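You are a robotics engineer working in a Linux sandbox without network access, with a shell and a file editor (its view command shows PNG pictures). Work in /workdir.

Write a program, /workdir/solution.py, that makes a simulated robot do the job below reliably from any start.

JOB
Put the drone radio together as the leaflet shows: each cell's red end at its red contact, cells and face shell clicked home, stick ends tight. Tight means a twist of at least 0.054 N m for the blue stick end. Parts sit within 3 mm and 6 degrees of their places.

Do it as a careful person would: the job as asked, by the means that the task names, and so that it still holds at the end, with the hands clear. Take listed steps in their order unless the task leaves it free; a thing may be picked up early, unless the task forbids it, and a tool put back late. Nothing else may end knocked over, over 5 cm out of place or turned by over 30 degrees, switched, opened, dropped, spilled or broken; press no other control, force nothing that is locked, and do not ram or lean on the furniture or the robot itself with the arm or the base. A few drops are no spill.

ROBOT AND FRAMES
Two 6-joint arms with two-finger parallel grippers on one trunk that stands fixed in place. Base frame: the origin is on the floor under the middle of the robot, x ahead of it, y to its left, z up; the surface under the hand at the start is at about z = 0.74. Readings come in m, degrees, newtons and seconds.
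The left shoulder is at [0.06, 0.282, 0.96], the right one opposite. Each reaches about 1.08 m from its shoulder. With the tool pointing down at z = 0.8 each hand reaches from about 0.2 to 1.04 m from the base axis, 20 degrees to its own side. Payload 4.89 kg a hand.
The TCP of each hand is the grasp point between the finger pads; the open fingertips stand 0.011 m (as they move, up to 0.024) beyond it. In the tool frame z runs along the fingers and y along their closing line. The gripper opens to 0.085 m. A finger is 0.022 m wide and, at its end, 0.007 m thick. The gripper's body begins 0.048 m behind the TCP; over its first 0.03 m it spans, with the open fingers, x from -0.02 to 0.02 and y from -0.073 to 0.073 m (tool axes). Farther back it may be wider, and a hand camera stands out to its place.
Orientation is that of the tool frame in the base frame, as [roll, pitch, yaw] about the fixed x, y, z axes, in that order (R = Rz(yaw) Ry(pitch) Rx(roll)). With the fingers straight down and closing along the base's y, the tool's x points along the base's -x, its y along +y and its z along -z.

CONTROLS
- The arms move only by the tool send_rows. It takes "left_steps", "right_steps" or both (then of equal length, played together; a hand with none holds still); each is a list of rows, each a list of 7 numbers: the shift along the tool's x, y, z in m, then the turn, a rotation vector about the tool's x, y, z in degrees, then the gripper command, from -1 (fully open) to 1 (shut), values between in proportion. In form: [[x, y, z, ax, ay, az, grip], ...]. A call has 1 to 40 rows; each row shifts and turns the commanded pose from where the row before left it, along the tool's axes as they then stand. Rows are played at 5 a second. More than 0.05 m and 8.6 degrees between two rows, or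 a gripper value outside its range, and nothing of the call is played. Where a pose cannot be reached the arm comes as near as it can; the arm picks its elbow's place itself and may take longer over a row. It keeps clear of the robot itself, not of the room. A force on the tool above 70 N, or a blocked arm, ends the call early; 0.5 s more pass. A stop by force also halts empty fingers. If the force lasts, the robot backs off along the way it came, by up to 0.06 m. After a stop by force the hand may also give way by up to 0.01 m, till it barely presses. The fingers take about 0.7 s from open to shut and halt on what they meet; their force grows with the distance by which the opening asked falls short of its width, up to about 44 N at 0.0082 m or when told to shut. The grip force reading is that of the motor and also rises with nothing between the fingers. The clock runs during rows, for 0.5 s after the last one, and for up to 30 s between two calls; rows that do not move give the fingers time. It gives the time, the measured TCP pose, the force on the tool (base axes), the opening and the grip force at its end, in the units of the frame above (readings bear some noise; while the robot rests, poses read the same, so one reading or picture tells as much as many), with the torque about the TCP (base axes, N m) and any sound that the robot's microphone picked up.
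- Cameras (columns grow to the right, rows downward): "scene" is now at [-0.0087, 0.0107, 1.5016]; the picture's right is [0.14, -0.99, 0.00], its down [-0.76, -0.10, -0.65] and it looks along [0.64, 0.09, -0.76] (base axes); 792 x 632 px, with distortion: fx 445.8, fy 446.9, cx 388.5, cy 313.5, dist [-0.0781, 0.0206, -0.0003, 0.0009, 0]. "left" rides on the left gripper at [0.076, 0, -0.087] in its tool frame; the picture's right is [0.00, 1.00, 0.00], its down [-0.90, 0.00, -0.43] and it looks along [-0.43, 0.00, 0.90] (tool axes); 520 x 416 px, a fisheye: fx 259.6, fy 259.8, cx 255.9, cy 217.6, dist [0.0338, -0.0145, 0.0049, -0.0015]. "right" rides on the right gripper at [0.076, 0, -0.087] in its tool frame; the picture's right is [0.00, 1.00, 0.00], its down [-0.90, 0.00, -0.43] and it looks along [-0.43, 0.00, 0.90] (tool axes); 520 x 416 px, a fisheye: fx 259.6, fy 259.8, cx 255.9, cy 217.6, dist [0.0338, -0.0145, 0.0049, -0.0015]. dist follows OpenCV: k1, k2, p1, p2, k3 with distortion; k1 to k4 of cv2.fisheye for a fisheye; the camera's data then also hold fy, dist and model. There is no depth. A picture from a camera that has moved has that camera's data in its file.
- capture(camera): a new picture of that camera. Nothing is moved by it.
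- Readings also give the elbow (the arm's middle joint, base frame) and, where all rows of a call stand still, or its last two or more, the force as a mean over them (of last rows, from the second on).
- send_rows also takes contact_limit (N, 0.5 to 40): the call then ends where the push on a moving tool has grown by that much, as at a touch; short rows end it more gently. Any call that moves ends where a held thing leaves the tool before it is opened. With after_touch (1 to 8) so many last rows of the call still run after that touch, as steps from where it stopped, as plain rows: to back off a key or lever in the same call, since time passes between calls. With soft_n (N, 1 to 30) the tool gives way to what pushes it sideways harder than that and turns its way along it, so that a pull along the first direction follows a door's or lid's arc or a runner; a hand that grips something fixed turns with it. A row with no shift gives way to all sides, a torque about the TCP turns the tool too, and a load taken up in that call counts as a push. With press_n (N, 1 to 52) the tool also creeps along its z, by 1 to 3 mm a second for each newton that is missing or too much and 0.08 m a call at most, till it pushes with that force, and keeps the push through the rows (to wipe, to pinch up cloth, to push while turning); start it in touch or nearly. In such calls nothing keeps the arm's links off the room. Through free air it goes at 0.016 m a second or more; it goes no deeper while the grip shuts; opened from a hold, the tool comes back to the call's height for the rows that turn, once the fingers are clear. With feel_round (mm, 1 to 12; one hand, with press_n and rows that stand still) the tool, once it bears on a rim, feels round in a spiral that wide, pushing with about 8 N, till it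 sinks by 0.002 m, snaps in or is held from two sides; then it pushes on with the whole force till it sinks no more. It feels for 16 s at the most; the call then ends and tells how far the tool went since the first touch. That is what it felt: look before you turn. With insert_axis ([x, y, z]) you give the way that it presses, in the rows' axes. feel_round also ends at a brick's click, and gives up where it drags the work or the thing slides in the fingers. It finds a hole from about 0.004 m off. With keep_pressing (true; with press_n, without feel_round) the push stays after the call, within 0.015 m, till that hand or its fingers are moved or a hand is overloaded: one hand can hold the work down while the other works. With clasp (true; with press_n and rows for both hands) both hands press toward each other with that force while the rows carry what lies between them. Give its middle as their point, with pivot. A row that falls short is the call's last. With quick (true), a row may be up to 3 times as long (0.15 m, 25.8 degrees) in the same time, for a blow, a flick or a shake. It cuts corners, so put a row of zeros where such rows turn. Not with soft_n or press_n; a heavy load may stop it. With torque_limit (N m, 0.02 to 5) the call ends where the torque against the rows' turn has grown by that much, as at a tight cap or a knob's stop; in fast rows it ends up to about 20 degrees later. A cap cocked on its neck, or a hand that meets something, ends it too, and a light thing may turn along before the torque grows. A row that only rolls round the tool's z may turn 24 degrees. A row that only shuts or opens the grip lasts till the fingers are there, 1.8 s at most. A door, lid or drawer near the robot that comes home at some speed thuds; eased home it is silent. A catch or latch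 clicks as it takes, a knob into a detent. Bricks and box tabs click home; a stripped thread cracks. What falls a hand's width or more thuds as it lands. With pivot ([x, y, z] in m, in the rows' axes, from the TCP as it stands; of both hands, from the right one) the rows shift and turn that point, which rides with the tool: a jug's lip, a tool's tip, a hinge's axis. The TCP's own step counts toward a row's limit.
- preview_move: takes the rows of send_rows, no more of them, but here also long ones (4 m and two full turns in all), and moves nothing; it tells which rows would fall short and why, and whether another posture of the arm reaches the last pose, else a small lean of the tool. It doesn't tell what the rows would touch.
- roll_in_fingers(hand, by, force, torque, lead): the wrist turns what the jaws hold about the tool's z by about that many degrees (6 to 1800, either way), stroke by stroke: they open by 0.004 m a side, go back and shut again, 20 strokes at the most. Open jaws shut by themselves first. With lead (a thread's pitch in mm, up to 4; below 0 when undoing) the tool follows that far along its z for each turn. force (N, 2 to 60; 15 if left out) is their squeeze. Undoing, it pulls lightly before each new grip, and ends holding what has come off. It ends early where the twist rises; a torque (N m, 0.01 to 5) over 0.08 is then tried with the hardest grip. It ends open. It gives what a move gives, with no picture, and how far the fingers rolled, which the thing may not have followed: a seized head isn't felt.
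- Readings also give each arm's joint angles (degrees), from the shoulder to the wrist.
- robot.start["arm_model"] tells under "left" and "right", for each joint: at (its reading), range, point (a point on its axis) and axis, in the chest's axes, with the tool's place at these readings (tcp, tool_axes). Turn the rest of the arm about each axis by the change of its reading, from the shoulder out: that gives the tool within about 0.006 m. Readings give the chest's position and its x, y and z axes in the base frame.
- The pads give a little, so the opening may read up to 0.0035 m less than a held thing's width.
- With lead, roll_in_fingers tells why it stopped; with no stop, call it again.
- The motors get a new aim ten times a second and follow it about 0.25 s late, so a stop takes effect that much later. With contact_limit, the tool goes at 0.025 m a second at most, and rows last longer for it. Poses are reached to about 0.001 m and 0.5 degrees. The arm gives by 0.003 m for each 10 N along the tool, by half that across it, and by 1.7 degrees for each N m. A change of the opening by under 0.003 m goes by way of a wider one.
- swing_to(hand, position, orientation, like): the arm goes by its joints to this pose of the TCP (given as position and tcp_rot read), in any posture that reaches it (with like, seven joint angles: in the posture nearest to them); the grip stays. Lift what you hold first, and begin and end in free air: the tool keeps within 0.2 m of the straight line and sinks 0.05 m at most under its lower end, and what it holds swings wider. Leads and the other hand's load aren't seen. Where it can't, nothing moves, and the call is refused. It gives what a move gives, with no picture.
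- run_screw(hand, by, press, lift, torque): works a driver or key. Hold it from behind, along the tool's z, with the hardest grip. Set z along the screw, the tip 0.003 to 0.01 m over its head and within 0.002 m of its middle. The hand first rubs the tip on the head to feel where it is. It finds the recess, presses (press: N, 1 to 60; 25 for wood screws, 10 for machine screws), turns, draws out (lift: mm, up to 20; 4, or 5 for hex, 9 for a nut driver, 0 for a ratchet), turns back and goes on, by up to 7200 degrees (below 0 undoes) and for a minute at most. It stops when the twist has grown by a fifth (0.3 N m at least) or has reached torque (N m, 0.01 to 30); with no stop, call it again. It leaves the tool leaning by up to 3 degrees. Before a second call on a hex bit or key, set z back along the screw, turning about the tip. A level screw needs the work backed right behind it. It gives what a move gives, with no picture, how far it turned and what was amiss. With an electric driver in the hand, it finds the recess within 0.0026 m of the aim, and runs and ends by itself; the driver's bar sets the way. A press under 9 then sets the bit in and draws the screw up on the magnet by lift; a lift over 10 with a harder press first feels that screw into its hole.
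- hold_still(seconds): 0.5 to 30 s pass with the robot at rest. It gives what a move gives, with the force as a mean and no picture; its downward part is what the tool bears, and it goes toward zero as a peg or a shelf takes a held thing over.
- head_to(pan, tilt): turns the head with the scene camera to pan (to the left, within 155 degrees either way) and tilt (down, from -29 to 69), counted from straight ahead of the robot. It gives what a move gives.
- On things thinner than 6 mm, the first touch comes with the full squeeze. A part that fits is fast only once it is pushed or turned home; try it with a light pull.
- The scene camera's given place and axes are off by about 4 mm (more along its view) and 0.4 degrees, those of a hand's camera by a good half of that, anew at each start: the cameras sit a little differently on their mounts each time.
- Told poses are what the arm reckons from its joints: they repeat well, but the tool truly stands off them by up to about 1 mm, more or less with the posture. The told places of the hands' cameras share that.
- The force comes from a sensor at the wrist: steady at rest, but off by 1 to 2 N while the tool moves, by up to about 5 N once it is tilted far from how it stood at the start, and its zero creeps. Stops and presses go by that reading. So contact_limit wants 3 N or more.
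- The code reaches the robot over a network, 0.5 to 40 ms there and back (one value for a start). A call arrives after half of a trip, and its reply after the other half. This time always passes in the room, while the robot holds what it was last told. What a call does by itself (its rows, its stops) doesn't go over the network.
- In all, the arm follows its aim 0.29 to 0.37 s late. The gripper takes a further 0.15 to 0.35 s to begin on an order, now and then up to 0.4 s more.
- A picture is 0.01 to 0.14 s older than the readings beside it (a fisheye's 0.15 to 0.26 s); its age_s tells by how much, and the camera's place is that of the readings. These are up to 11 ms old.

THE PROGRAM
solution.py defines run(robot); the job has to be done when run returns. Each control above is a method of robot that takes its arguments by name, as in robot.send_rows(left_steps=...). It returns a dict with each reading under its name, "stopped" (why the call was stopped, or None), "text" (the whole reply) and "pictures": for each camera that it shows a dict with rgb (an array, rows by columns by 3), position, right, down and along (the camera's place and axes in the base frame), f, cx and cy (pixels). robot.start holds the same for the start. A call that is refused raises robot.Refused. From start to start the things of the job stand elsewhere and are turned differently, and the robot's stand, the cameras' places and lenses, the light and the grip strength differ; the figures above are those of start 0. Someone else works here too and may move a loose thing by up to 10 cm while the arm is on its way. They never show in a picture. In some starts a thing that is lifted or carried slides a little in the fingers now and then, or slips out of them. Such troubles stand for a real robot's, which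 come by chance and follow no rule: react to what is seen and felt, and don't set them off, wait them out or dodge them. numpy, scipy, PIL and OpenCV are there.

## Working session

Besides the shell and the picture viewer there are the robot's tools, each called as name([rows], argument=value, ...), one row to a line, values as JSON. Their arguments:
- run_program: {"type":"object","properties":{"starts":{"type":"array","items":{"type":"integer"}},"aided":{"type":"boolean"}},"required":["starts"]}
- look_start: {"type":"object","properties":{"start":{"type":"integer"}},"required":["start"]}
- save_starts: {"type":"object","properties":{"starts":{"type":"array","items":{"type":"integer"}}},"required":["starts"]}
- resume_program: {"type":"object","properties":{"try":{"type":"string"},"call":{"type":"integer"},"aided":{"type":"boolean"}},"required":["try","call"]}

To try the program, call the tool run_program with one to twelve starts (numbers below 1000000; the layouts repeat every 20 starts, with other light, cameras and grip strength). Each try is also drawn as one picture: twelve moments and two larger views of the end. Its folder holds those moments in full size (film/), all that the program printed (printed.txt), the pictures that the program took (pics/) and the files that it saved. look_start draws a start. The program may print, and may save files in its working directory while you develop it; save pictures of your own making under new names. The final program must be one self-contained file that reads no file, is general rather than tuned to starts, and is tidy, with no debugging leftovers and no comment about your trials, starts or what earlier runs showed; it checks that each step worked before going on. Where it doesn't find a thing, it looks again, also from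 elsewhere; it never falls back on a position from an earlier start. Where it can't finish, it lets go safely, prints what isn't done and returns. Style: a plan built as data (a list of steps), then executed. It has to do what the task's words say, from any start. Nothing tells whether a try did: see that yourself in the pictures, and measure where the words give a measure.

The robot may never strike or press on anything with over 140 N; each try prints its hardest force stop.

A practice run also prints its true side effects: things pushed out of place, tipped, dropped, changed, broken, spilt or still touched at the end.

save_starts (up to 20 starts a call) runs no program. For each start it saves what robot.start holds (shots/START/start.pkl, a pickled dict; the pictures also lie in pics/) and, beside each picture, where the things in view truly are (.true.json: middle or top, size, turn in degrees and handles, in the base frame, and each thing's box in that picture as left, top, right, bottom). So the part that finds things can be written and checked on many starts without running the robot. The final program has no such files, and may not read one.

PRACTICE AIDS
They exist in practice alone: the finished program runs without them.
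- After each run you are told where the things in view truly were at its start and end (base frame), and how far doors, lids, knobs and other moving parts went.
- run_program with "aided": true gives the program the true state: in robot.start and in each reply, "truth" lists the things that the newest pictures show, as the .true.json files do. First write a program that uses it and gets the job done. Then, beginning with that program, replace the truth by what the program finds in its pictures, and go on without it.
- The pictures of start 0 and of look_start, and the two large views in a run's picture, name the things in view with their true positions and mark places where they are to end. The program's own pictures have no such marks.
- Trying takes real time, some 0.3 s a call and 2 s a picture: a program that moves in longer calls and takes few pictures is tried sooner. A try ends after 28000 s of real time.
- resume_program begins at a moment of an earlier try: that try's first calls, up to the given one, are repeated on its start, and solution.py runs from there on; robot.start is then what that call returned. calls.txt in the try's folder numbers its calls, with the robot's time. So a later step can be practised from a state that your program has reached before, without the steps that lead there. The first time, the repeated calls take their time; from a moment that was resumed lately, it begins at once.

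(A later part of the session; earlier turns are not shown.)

View /workdir/v/m0.png

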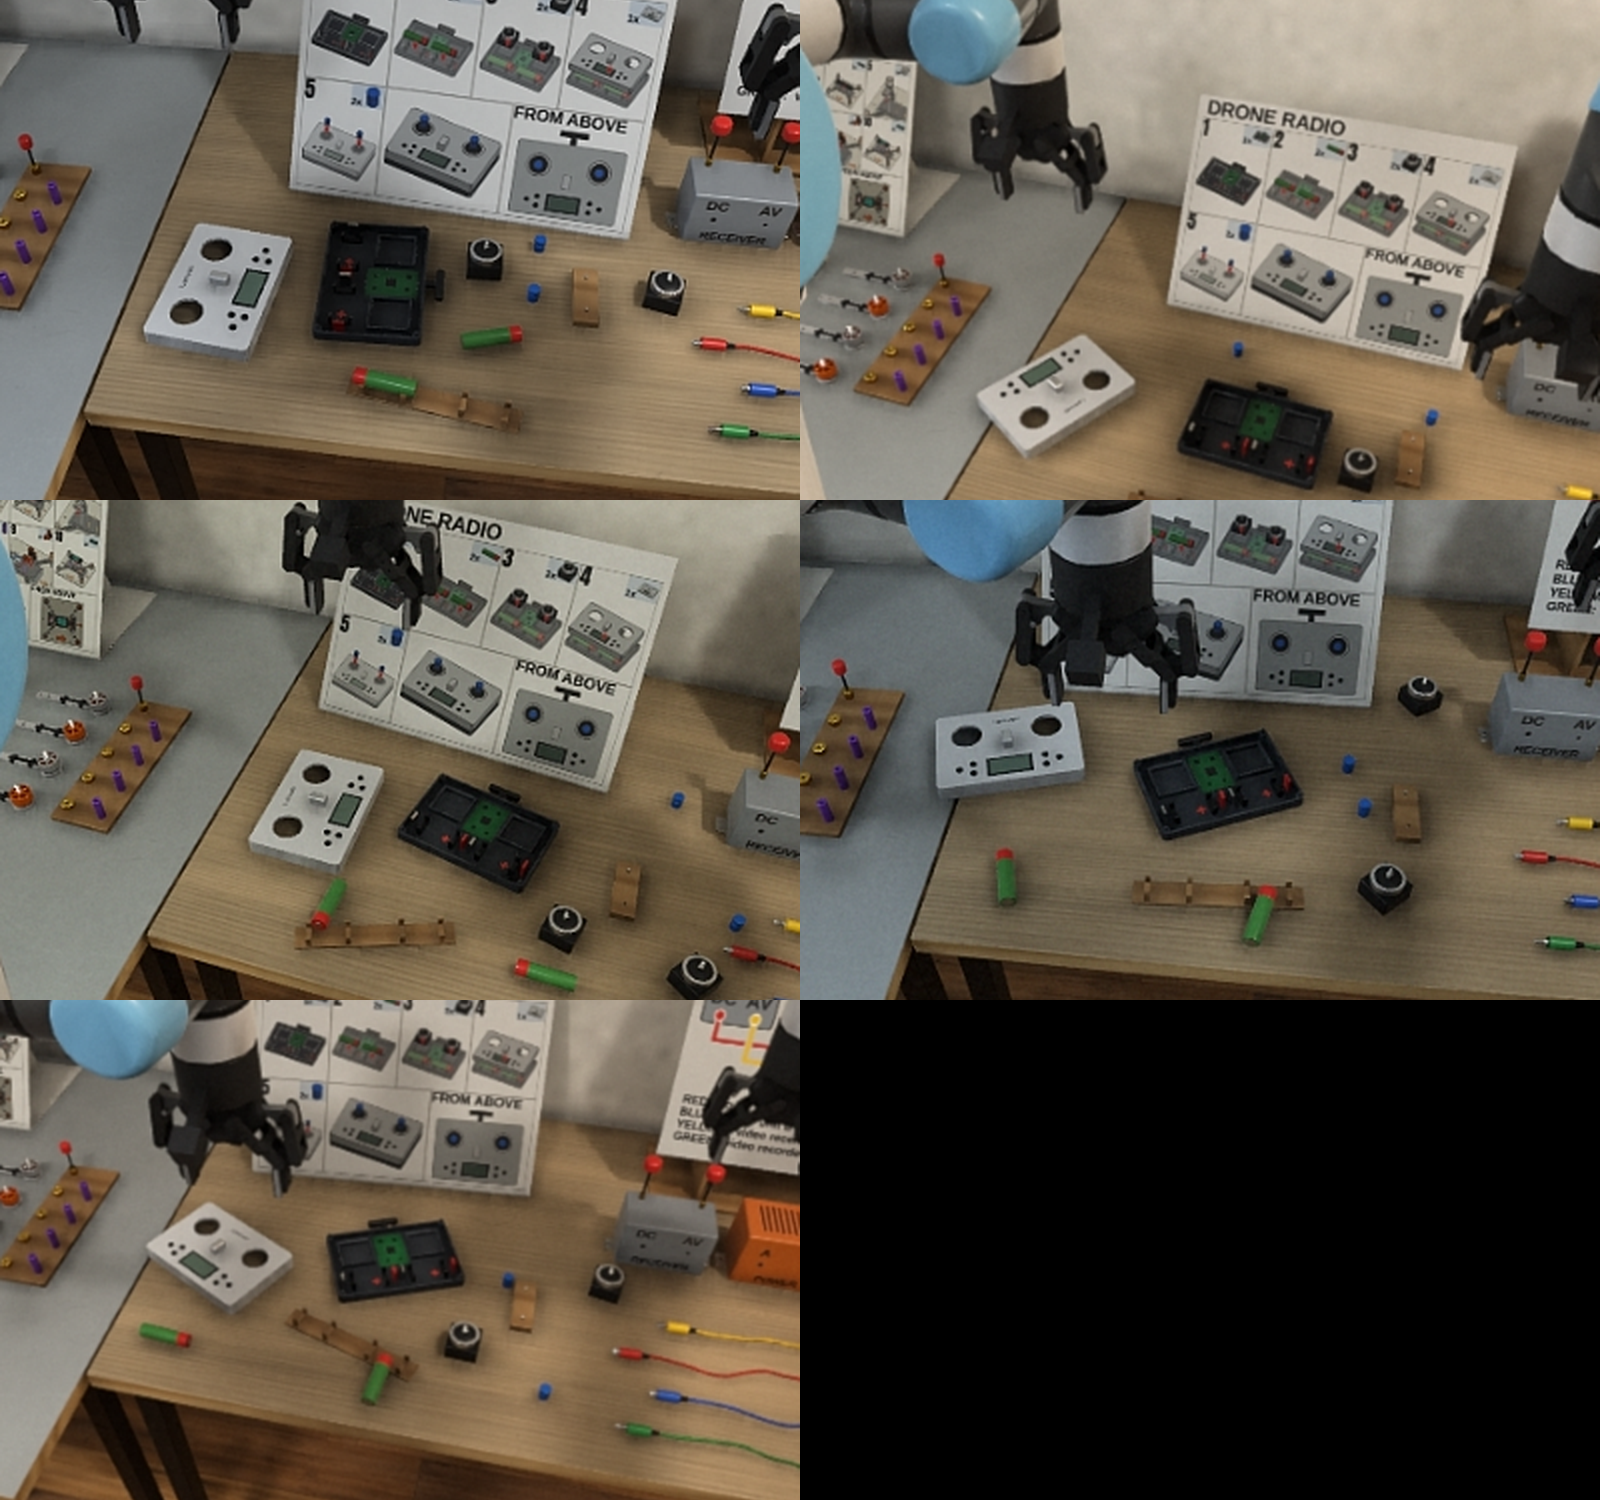

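View /workdir/v/m1.png

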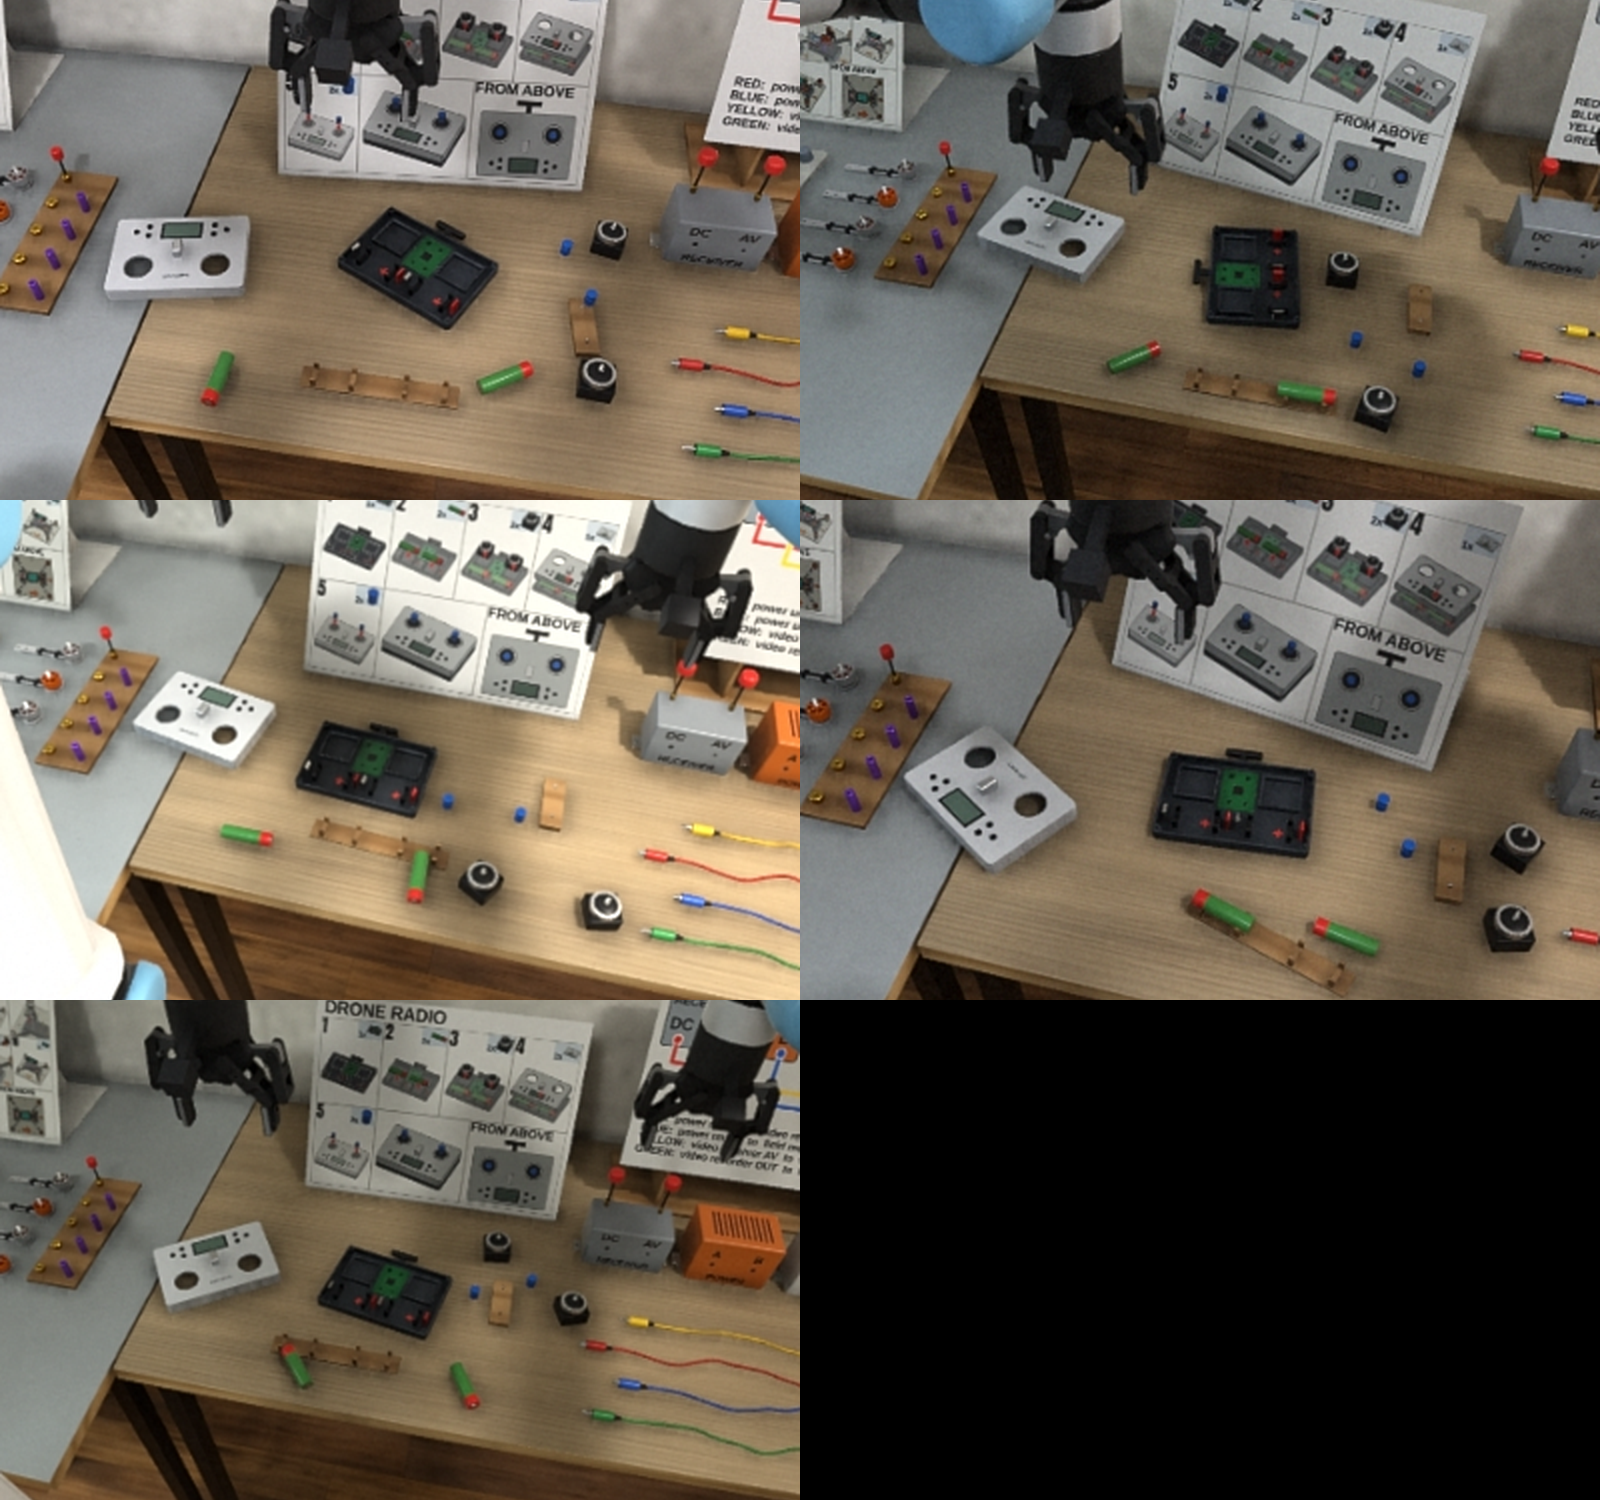

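View /workdir/v/m2.png

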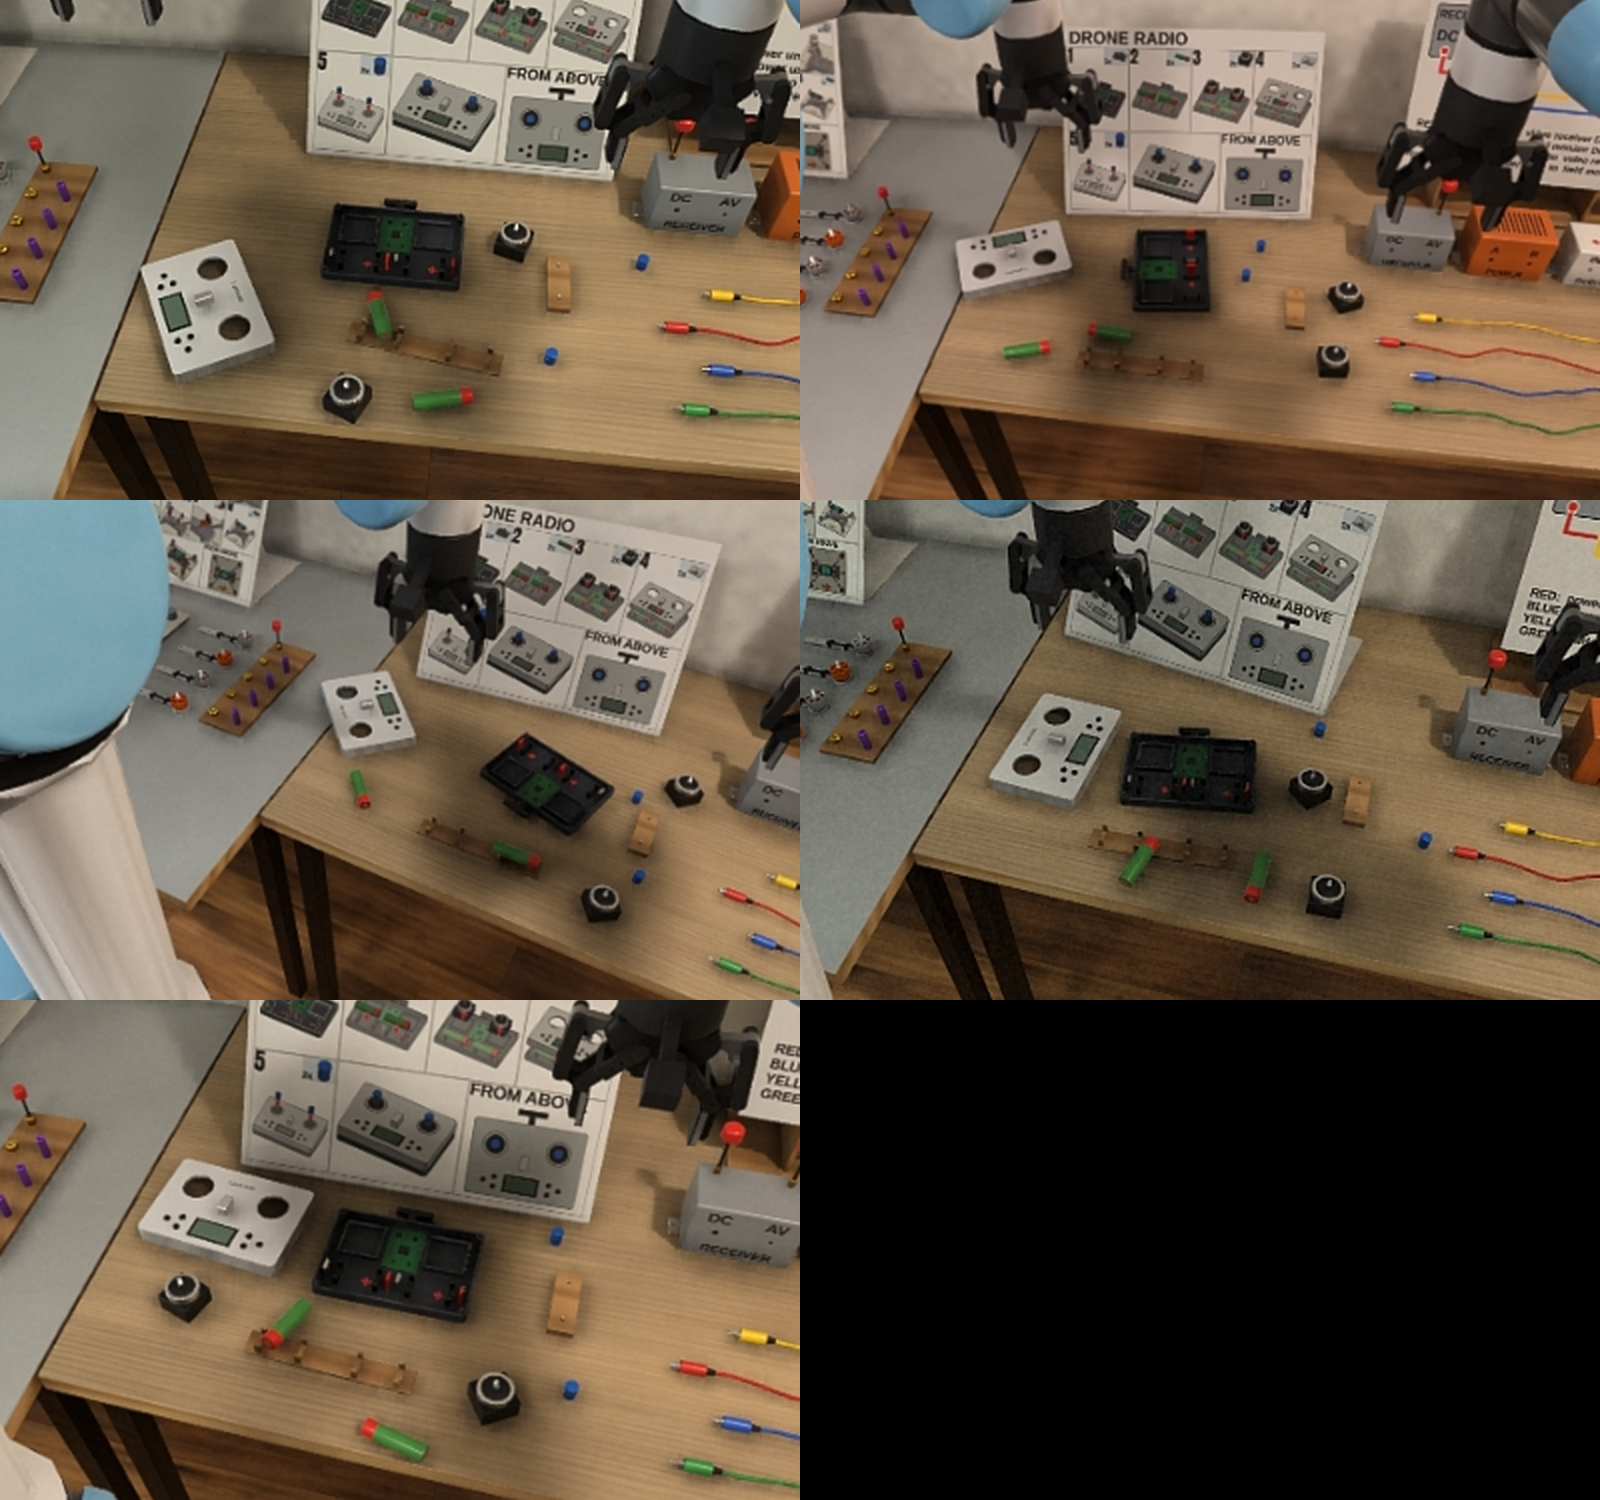

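View /workdir/v/m3.png

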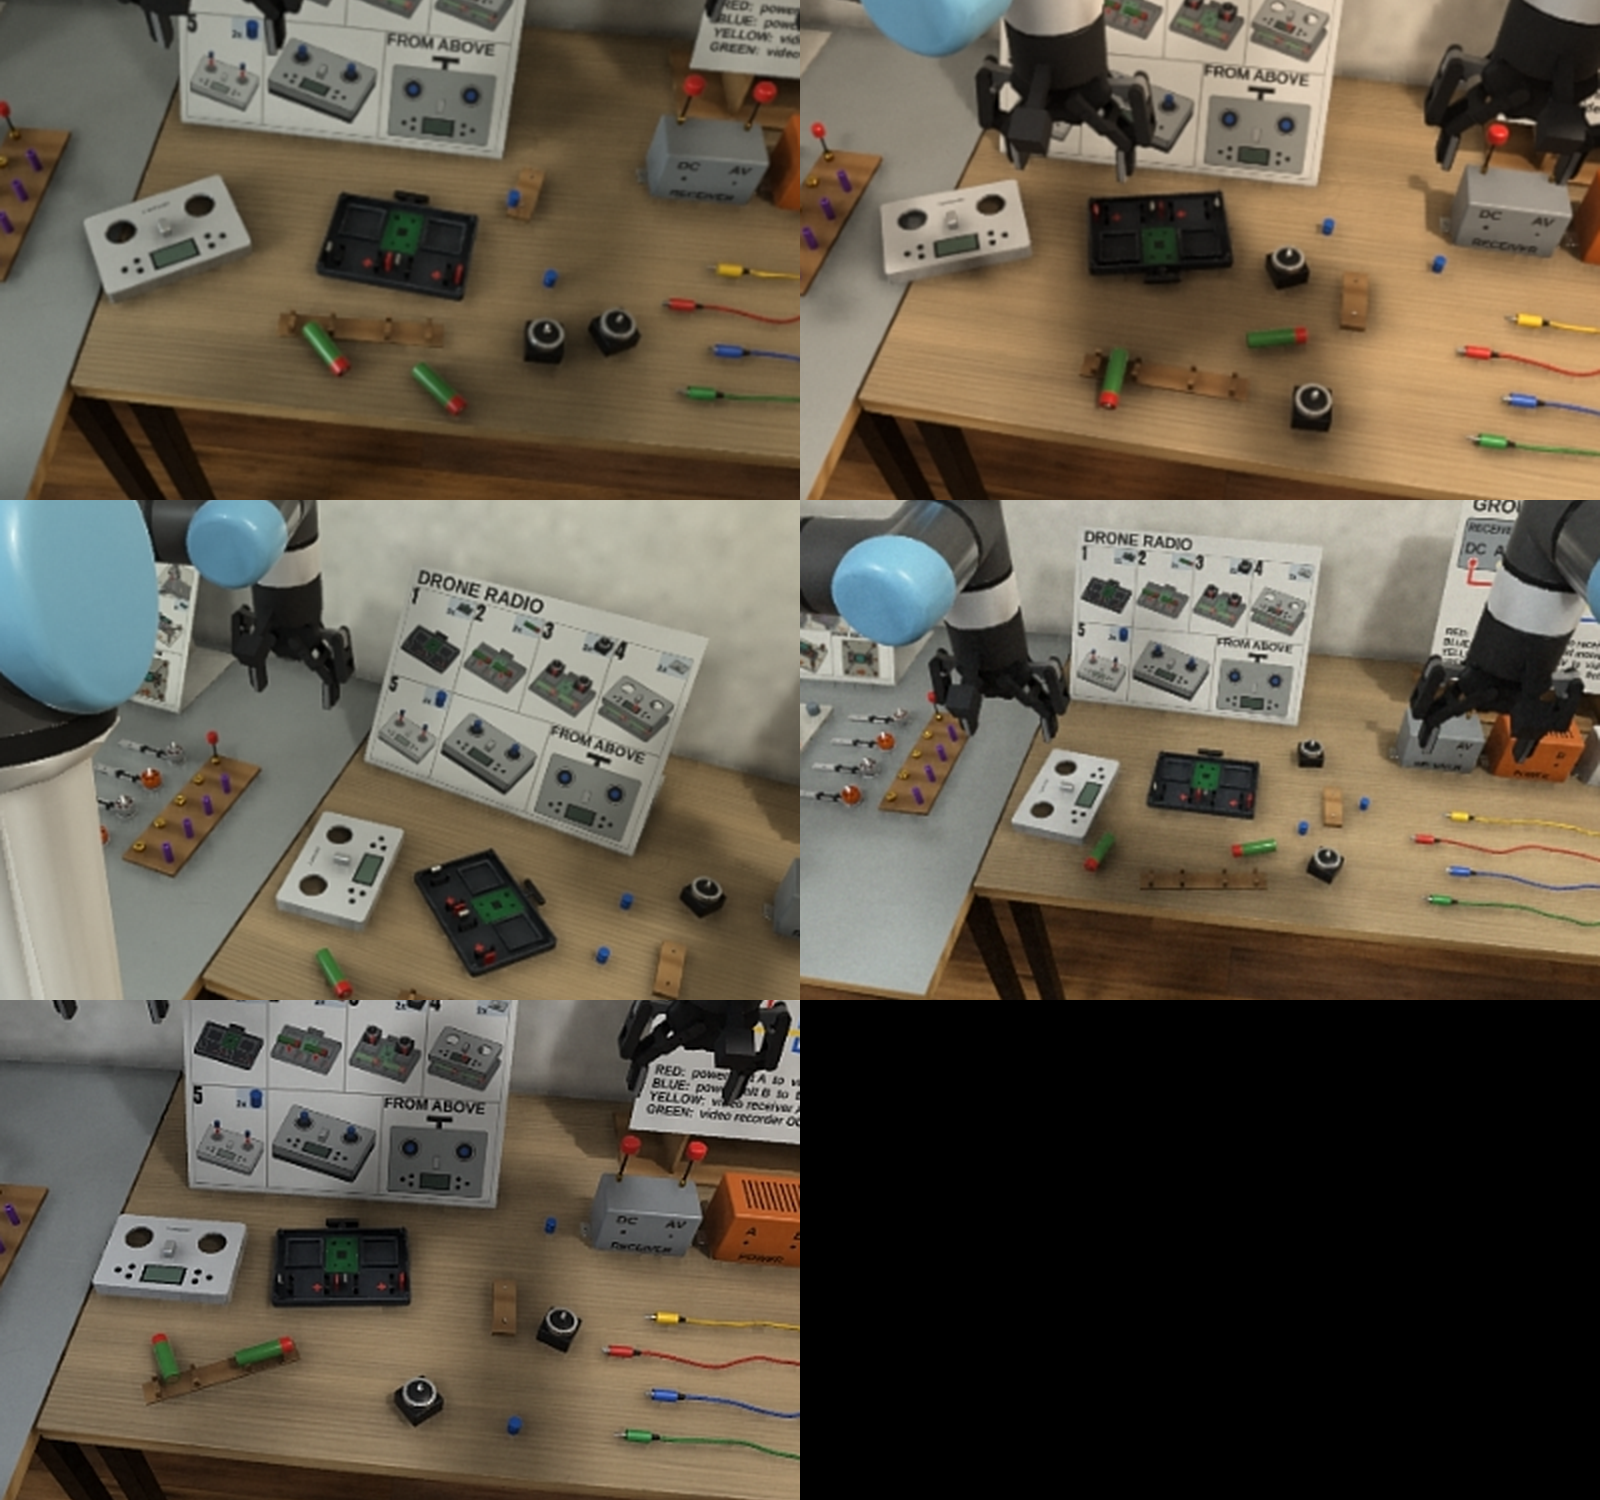

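```bash
cd /workdir; cat > base.py <<'E'
import numpy as np, pickle, json, time
from scipy.spatial.transform import Rotation as Rot
def down(yaw):
    return Rot.from_euler('xyz',[180,0,180+yaw],degrees=True).as_matrix()
class Bot:
    def __init__(s,robot):
        s.r=robot; s.last=robot.start; s.grip={'left':-1,'right':-1}; s.log=[]
    def pose(s,h):
        return np.array(s.last[h+'_position']),Rot.from_euler('xyz',s.last[h+'_tcp_rot'],degrees=True).as_matrix()
    def call(s,name,**k):
        r=getattr(s.r,name)(**k)
        if 'left_position' in r: s.last=r
        return r
    def rows(s,h,p,R,step=0.04,turn=8,grip=None):
        p0,R0=s.pose(h)
        g=s.grip[h] if grip is None else grip
        s.grip[h]=g
        rv=Rot.from_matrix(R0.T@R).as_rotvec()
        n=int(max(1,np.ceil(np.linalg.norm(p-p0)/step),np.ceil(np.degrees(np.linalg.norm(rv))/turn)))
        out=[];Rc=R0
        for i in range(n):
            d=Rc.T@((p-p0)/n)
            out.append([*map(float,d),*map(float,np.degrees(rv/n)),g])
            Rc=Rc@Rot.from_rotvec(rv/n).as_matrix()
        return out
    def move(s,h,p,R=None,step=0.04,turn=8,grip=None,settle=0,**k):
        if R is None: R=s.pose(h)[1]
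        rows=s.rows(h,np.array(p,float),R,step,turn,grip)
        rows+=[[0,0,0,0,0,0,s.grip[h]]]*settle
        while rows:
            r=s.call('send_rows',**{h+'_steps':rows[:40]},**k); rows=rows[40:]
            if r['stopped']: print('STOP',r['stopped']); break
        return r
    def snap(s,cam,tag=''):
        r=s.r.capture(camera=cam)
        s.log.append(dict(tag=tag,cam=cam,pic=r['pictures'][cam],truth=r.get('truth'),state={k:v for k,v in s.last.items() if k not in('pictures','truth')}))
        return r
    def save(s):
        pickle.dump(s.log,open('log.pkl','wb'))
def find(truth,name):
    if isinstance(truth,dict): truth=truth['things']
    return [t for t in truth if t['name']==name]
E
cat base.py > solution.py; cat >> solution.py <<'E'
def run(robot):
    b=Bot(robot)
    T=robot.start['truth']
    print(type(T),str(T)[:600])
    bs=np.array(find(T,'radio back shell')[0]['centre'])
    fs=np.array(find(T,'radio face shell')[0]['centre'])
    r=b.move('left',[bs[0]+0.03,bs[1],0.86],down(0),settle=2)
    print(r['text']); print(r.keys(), r['pictures'].keys())
    r=b.snap('left','back'); print(r['text']); print(r.keys())
    for yaw in (0,-90,90):
        for z in (0.83,0.79):
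            R=down(yaw)
            p=np.array([bs[0],bs[1],z])-R[:,0]*0.035
            r=b.move('left',p,R,settle=2); print(p,r['left_position'],r['left_tcp_rot'],r['left_joint angles'])
            b.snap('left',f'back{yaw}_{z}')
        b.move('left',p+[0,0,0.05])
    b.move('left',[fs[0]+0.03,fs[1],0.85],down(0),settle=2); b.snap('left','face')
    b.move('left',[fs[0]+0.03,fs[1],0.81],down(0),settle=2); b.snap('left','face')
    b.move('left',[fs[0],fs[1]+0.1,1.0],down(0))
    g=np.array(find(T,'stick gimbal')[0]['centre']); print(g)
    b.move('right',[0.68,-0.10,0.82],down(0),settle=2); b.snap('right','small')
    b.move('right',[0.66,-0.12,0.785],down(0),settle=2); b.snap('right','small')
    b.move('right',[0.66,-0.12,0.85],down(0),settle=2)
    b.move('right',[0.68,-0.222,0.85],down(0),settle=2)
    b.move('right',[0.68,-0.222,0.805],down(0),settle=2); b.snap('right','gimbal')
    b.move('right',[0.68,-0.222,0.85],down(0),settle=2)
    b.move('right',[0.56,0.02,0.81],down(0),settle=2); b.snap('right','cells')
    R=Rot.from_euler('y',-45,degrees=True).as_matrix()@down(0)
    b.move('right',[0.6,0.05,0.95],R,settle=2)
    b.move('right',[0.78,0.0,0.92],R,settle=2); b.snap('right','leaf')
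    b.move('right',[0.78,0.14,0.92],R,settle=2); b.snap('right','leaf')
    b.save()
E
```

```text
(no output)
```

run_program(starts=[0], aided=true)

```text
start 0: the program ran to its end; ended at 47 s after 38 calls; force stops 0; side effects: none; picture: runs/002_start0/film.png
truly, at the start (base frame, m): radio back shell middle [0.662, 0.094, 0.751], turned -177.0 degrees; stick gimbal middle [0.682, -0.222, 0.762], turned 78.0 degrees; stick gimbal middle [0.704, -0.019, 0.762], turned -87.0 degrees; lithium cell middle [0.517, 0.072, 0.757], turned 82.0 degrees; lithium cell middle [0.596, -0.033, 0.749], turned -73.0 degrees; radio face shell middle [0.624, 0.272, 0.757], turned -5.0 degrees; blue stick end middle [0.664, -0.077, 0.749], turned -37.0 degrees; blue stick end middle [0.742, -0.082, 0.749], turned -132.0 degrees; red plug middle [0.62, -0.272, 0.746], turned 180.0 degrees; blue plug middle [0.565, -0.317, 0.746], turned 180.0 degrees; green plug middle [0.51, -0.28, 0.746], turned 180.0 degrees; yellow plug middle [0.675, -0.33, 0.746], turned 180.0 degrees; purple spacer middle [0.688, 0.511, 0.763], turned -90.0 degrees; purple spacer middle [0.638, 0.511, 0.763], turned -90.0 degrees; purple spacer middle [0.738, 0.511, 0.763], turned -90.0 degrees; peg block middle [0.67, -0.135, 0.747], turned -90.0 degrees
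truly, at the end (base frame, m): radio back shell middle [0.662, 0.094, 0.751], turned -177.0 degrees; stick gimbal middle [0.704, -0.019, 0.762], turned -87.0 degrees; lithium cell middle [0.517, 0.072, 0.757], turned 82.0 degrees; lithium cell middle [0.596, -0.033, 0.749], turned -73.0 degrees; radio face shell middle [0.624, 0.272, 0.757], turned -5.0 degrees; blue stick end middle [0.665, -0.023, 0.749], turned -37.0 degrees; blue stick end middle [0.742, -0.082, 0.749], turned -132.0 degrees; radio leaflet middle [0.882, 0.013, 0.873], turned -95.0 degrees; purple spacer middle [0.638, 0.511, 0.763], turned -90.0 degrees; purple spacer middle [0.588, 0.511, 0.763], turned -90.0 degrees; purple spacer middle [0.688, 0.511, 0.763], turned -90.0 degrees; purple spacer middle [0.738, 0.511, 0.763], turned -90.0 degrees; brass thumb nut middle [0.638, 0.559, 0.753], turned -90.0 degrees; peg board middle [0.688, 0.535, 0.747], turned -90.0 degrees; brass thumb nut middle [0.588, 0.559, 0.753], turned -90.0 degrees; brass thumb nut middle [0.688, 0.559, 0.753], turned -90.0 degrees
'yaw': 78.0, 'tilt': 0, 'foot_top_z': [0.74, 0.785]}, {'name': 'stick gimbal', 'centre': [0.704, -0.019, 0.762], 'size': [0.04, 0.04, 0.045], 'yaw': -87.0, 'tilt': 0, 'foot_top_z': [0.74, 0.785]}, {'name': 'lithium cell', 'centre': [0.517, 0.072, 0.757], 'size': [0.065, 0.018, 0.018], 'yaw': 82.0, 'tilt': 3, 'foot_top_z': [0.748, 0.766]}, {'name': 'lithium cell
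time: 2.5
left_position: [0.6916, 0.0936, 0.8598]
left_tcp_rot: [-180.0, 0.0, -180.0]
left_contact_force: [0.4, 0.5, -0.1]
left_mean force: [0.26, -0.39, -0.28]
left_ft_torque: [-0.06, 0.05, -0.01]
left_finger_gap: 0.0853
left_grasp_force: 0.0
left_joint angles: [16.5, 37.5, 0.0, 82.4, 119.9, 90.0, 16.5]
left_elbow: [0.3059, 0.3403, 1.2972]
right_position: [0.5713, -0.2579, 1.0765]
right_tcp_rot: [-180.0, 0.0, 180.0]
right_contact_force: [0.0, 0.0, -0.1]
right_mean force: [-0.14, 0.17, -0.23]
right_ft_torque: [-0.01, -0.03, 0.0]
right_finger_gap: 0.0853
right_grasp_force: 0.0
right_joint angles: [3.1, 4.4, 0.0, 95.1, 99.6, 90.0, 3.1]
right_elbow: [0.0921, -0.411, 1.3841]
left joints allow a turn about the tool's z of: [190.0, -150.0]
chest position: [0.0, -0.0001, 0.9599]
chest axes: [[1.0, 0.0, 0.0], [0.0, 1.0, 0.0], [0.0, 0.0, 1.0]]
head pan, tilt: [7.9, 49.7]
dict_keys(['stopped', 'text', 'time', 'left_position', 'left_tcp_rot', 'left_contact_force', 'left_mean force', 'left_ft_torque', 'left_finger_gap', 'left_grasp_force', 'left_joint angles', 'left_elbow', 'right_position', 'right_tcp_rot', 'right_contact_force', 'right_mean force', 'right_ft_torque', 'right_finger_gap', 'right_grasp_force', 'right_joint angles', 'right_elbow', "left joints allow a turn about the tool's z of", 'chest position', 'chest axes', 'head pan, tilt', 'truth', 'pictures']) dict_keys([])
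taken
dict_keys(['stopped', 'text', 'taken', 'truth', 'pictures'])
[0.697 0.094 0.83 ] [0.6972, 0.0941, 0.8301] [-180.0, 0.0, -180.0] [16.3, 40.1, 0.0, 82.8, 122.8, 90.0, 16.3]
[0.697 0.094 0.79 ] [0.6967, 0.0942, 0.7899] [-180.0, 0.0, -180.0] [16.3, 43.2, 0.0, 84.2, 127.3, 90.0, 16.3]
[0.662 0.059 0.83 ] [0.6623, 0.0588, 0.8311] [180.0, 0.0, 90.1] [19.9, 38.5, 0.0, 85.5, 124.0, 90.0, -70.0]
[0.662 0.059 0.79 ] [0.6626, 0.0589, 0.7903] [180.0, 0.0, 90.1] [19.9, 41.8, 0.0, 86.8, 128.6, 90.0, -69.9]
[0.662 0.129 0.83 ] [0.6622, 0.1288, 0.8301] [-180.0, 0.0, -90.2] [14.3, 34.8, 0.0, 92.3, 127.2, 90.0, 104.1]
[0.662 0.129 0.79 ] [0.6619, 0.1293, 0.7904] [-180.0, 0.0, -90.2] [14.2, 38.2, 0.0, 93.7, 131.9, 90.0, 104.0]
[ 0.682 -0.222  0.762]
```

```bash
cd /workdir; ls runs/002_start0 runs/002_start0/pics; cat runs/002_start0/calls.txt | head -20; head -c 1200 runs/002_start0/printed.txt; python3 -c "
import pickle,numpy as np
from PIL import Image
L=pickle.load(open('runs/002_start0/log.pkl','rb'))
print([l['tag'] for l in L])
def mont(ids,name):
  M=Image.new('RGB',(2080,832*((len(ids)+1)//2)))
  for k,i in enumerate(ids):
    M.paste(Image.fromarray(L[i]['pic']['rgb']).resize((1040,832),Image.LANCZOS),((k%2)*1040,(k//2)*832))
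  M.save(name)
mont([1,2,4,6],'v/a.png')
mont([8,10,11,12],'v/b.png')
mont([13,14],'v/c.png')
"
```

```text
runs/002_start0:
calls.txt
film
film.png
log.pkl
pics
printed.txt
solution.py

runs/002_start0/pics:
000_left.json
000_left.png
000_right.json
000_right.png
000_scene.json
000_scene.png
002_left.json
002_left.png
004_left.json
004_left.png
007_left.json
007_left.png
010_left.json
010_left.png
013_left.json
013_left.png
017_left.json
017_left.png
019_left.json
019_left.png
023_left.json
023_left.png
025_left.json
025_left.png
029_right.json
029_right.png
031_right.json
031_right.png
036_right.json
036_right.png
039_right.json
039_right.png
043_right.json
043_right.png
045_right.json
045_right.png
1 2.5 s send_rows
2 2.6 s capture
3 3.9 s send_rows
4 3.9 s capture
5 5.4 s send_rows
6 5.4 s capture
7 6.5 s send_rows
8 10.0 s send_rows
9 10.0 s capture
10 11.6 s send_rows
11 11.6 s capture
12 12.7 s send_rows
13 18.4 s send_rows
14 18.4 s capture
15 19.9 s send_rows
16 19.9 s capture
17 21.0 s send_rows
18 24.5 s send_rows
19 24.5 s capture
20 25.8 s send_rows
<class 'list'> [{'name': 'radio back shell', 'centre': [0.662, 0.094, 0.751], 'size': [0.17, 0.139, 0.022], 'yaw': -177.0, 'tilt': 0, 'foot_top_z': [0.74, 0.762]}, {'name': 'stick gimbal', 'centre': [0.682, -0.222, 0.762], 'size': [0.04, 0.04, 0.045], 'yaw': 78.0, 'tilt': 0, 'foot_top_z': [0.74, 0.785]}, {'name': 'stick gimbal', 'centre': [0.704, -0.019, 0.762], 'size': [0.04, 0.04, 0.045], 'yaw': -87.0, 'tilt': 0, 'foot_top_z': [0.74, 0.785]}, {'name': 'lithium cell', 'centre': [0.517, 0.072, 0.757], 'size': [0.065, 0.018, 0.018], 'yaw': 82.0, 'tilt': 3, 'foot_top_z': [0.748, 0.766]}, {'name': 'lithium cell
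time: 2.5
left_position: [0.6916, 0.0936, 0.8598]
left_tcp_rot: [-180.0, 0.0, -180.0]
left_contact_force: [0.4, 0.5, -0.1]
left_mean force: [0.26, -0.39, -0.28]
left_ft_torque: [-0.06, 0.05, -0.01]
left_finger_gap: 0.0853
left_grasp_force: 0.0
left_joint angles: [16.5, 37.5, 0.0, 82.4, 119.9, 90.0, 16.5]
left_elbow: [0.3059, 0.3403, 1.2972]
right_position: [0.5713, -0.2579, 1.0765]
right_tcp_rot: [-180.0, 0.0, 180.0]
right_contact_force: [0.0, 0.0, -0.1]
right_mean force: [-0.14, 0.17, -0.23]
right_ft_torque: [-0.01, -0.03, 0.0]
right_finger_gap: 0.0853
right_grasp_force: 0.0
r['back', 'back0_0.83', 'back0_0.79', 'back-90_0.83', 'back-90_0.79', 'back90_0.83', 'back90_0.79', 'face', 'face', 'small', 'small', 'gimbal', 'cells', 'leaf', 'leaf']
```

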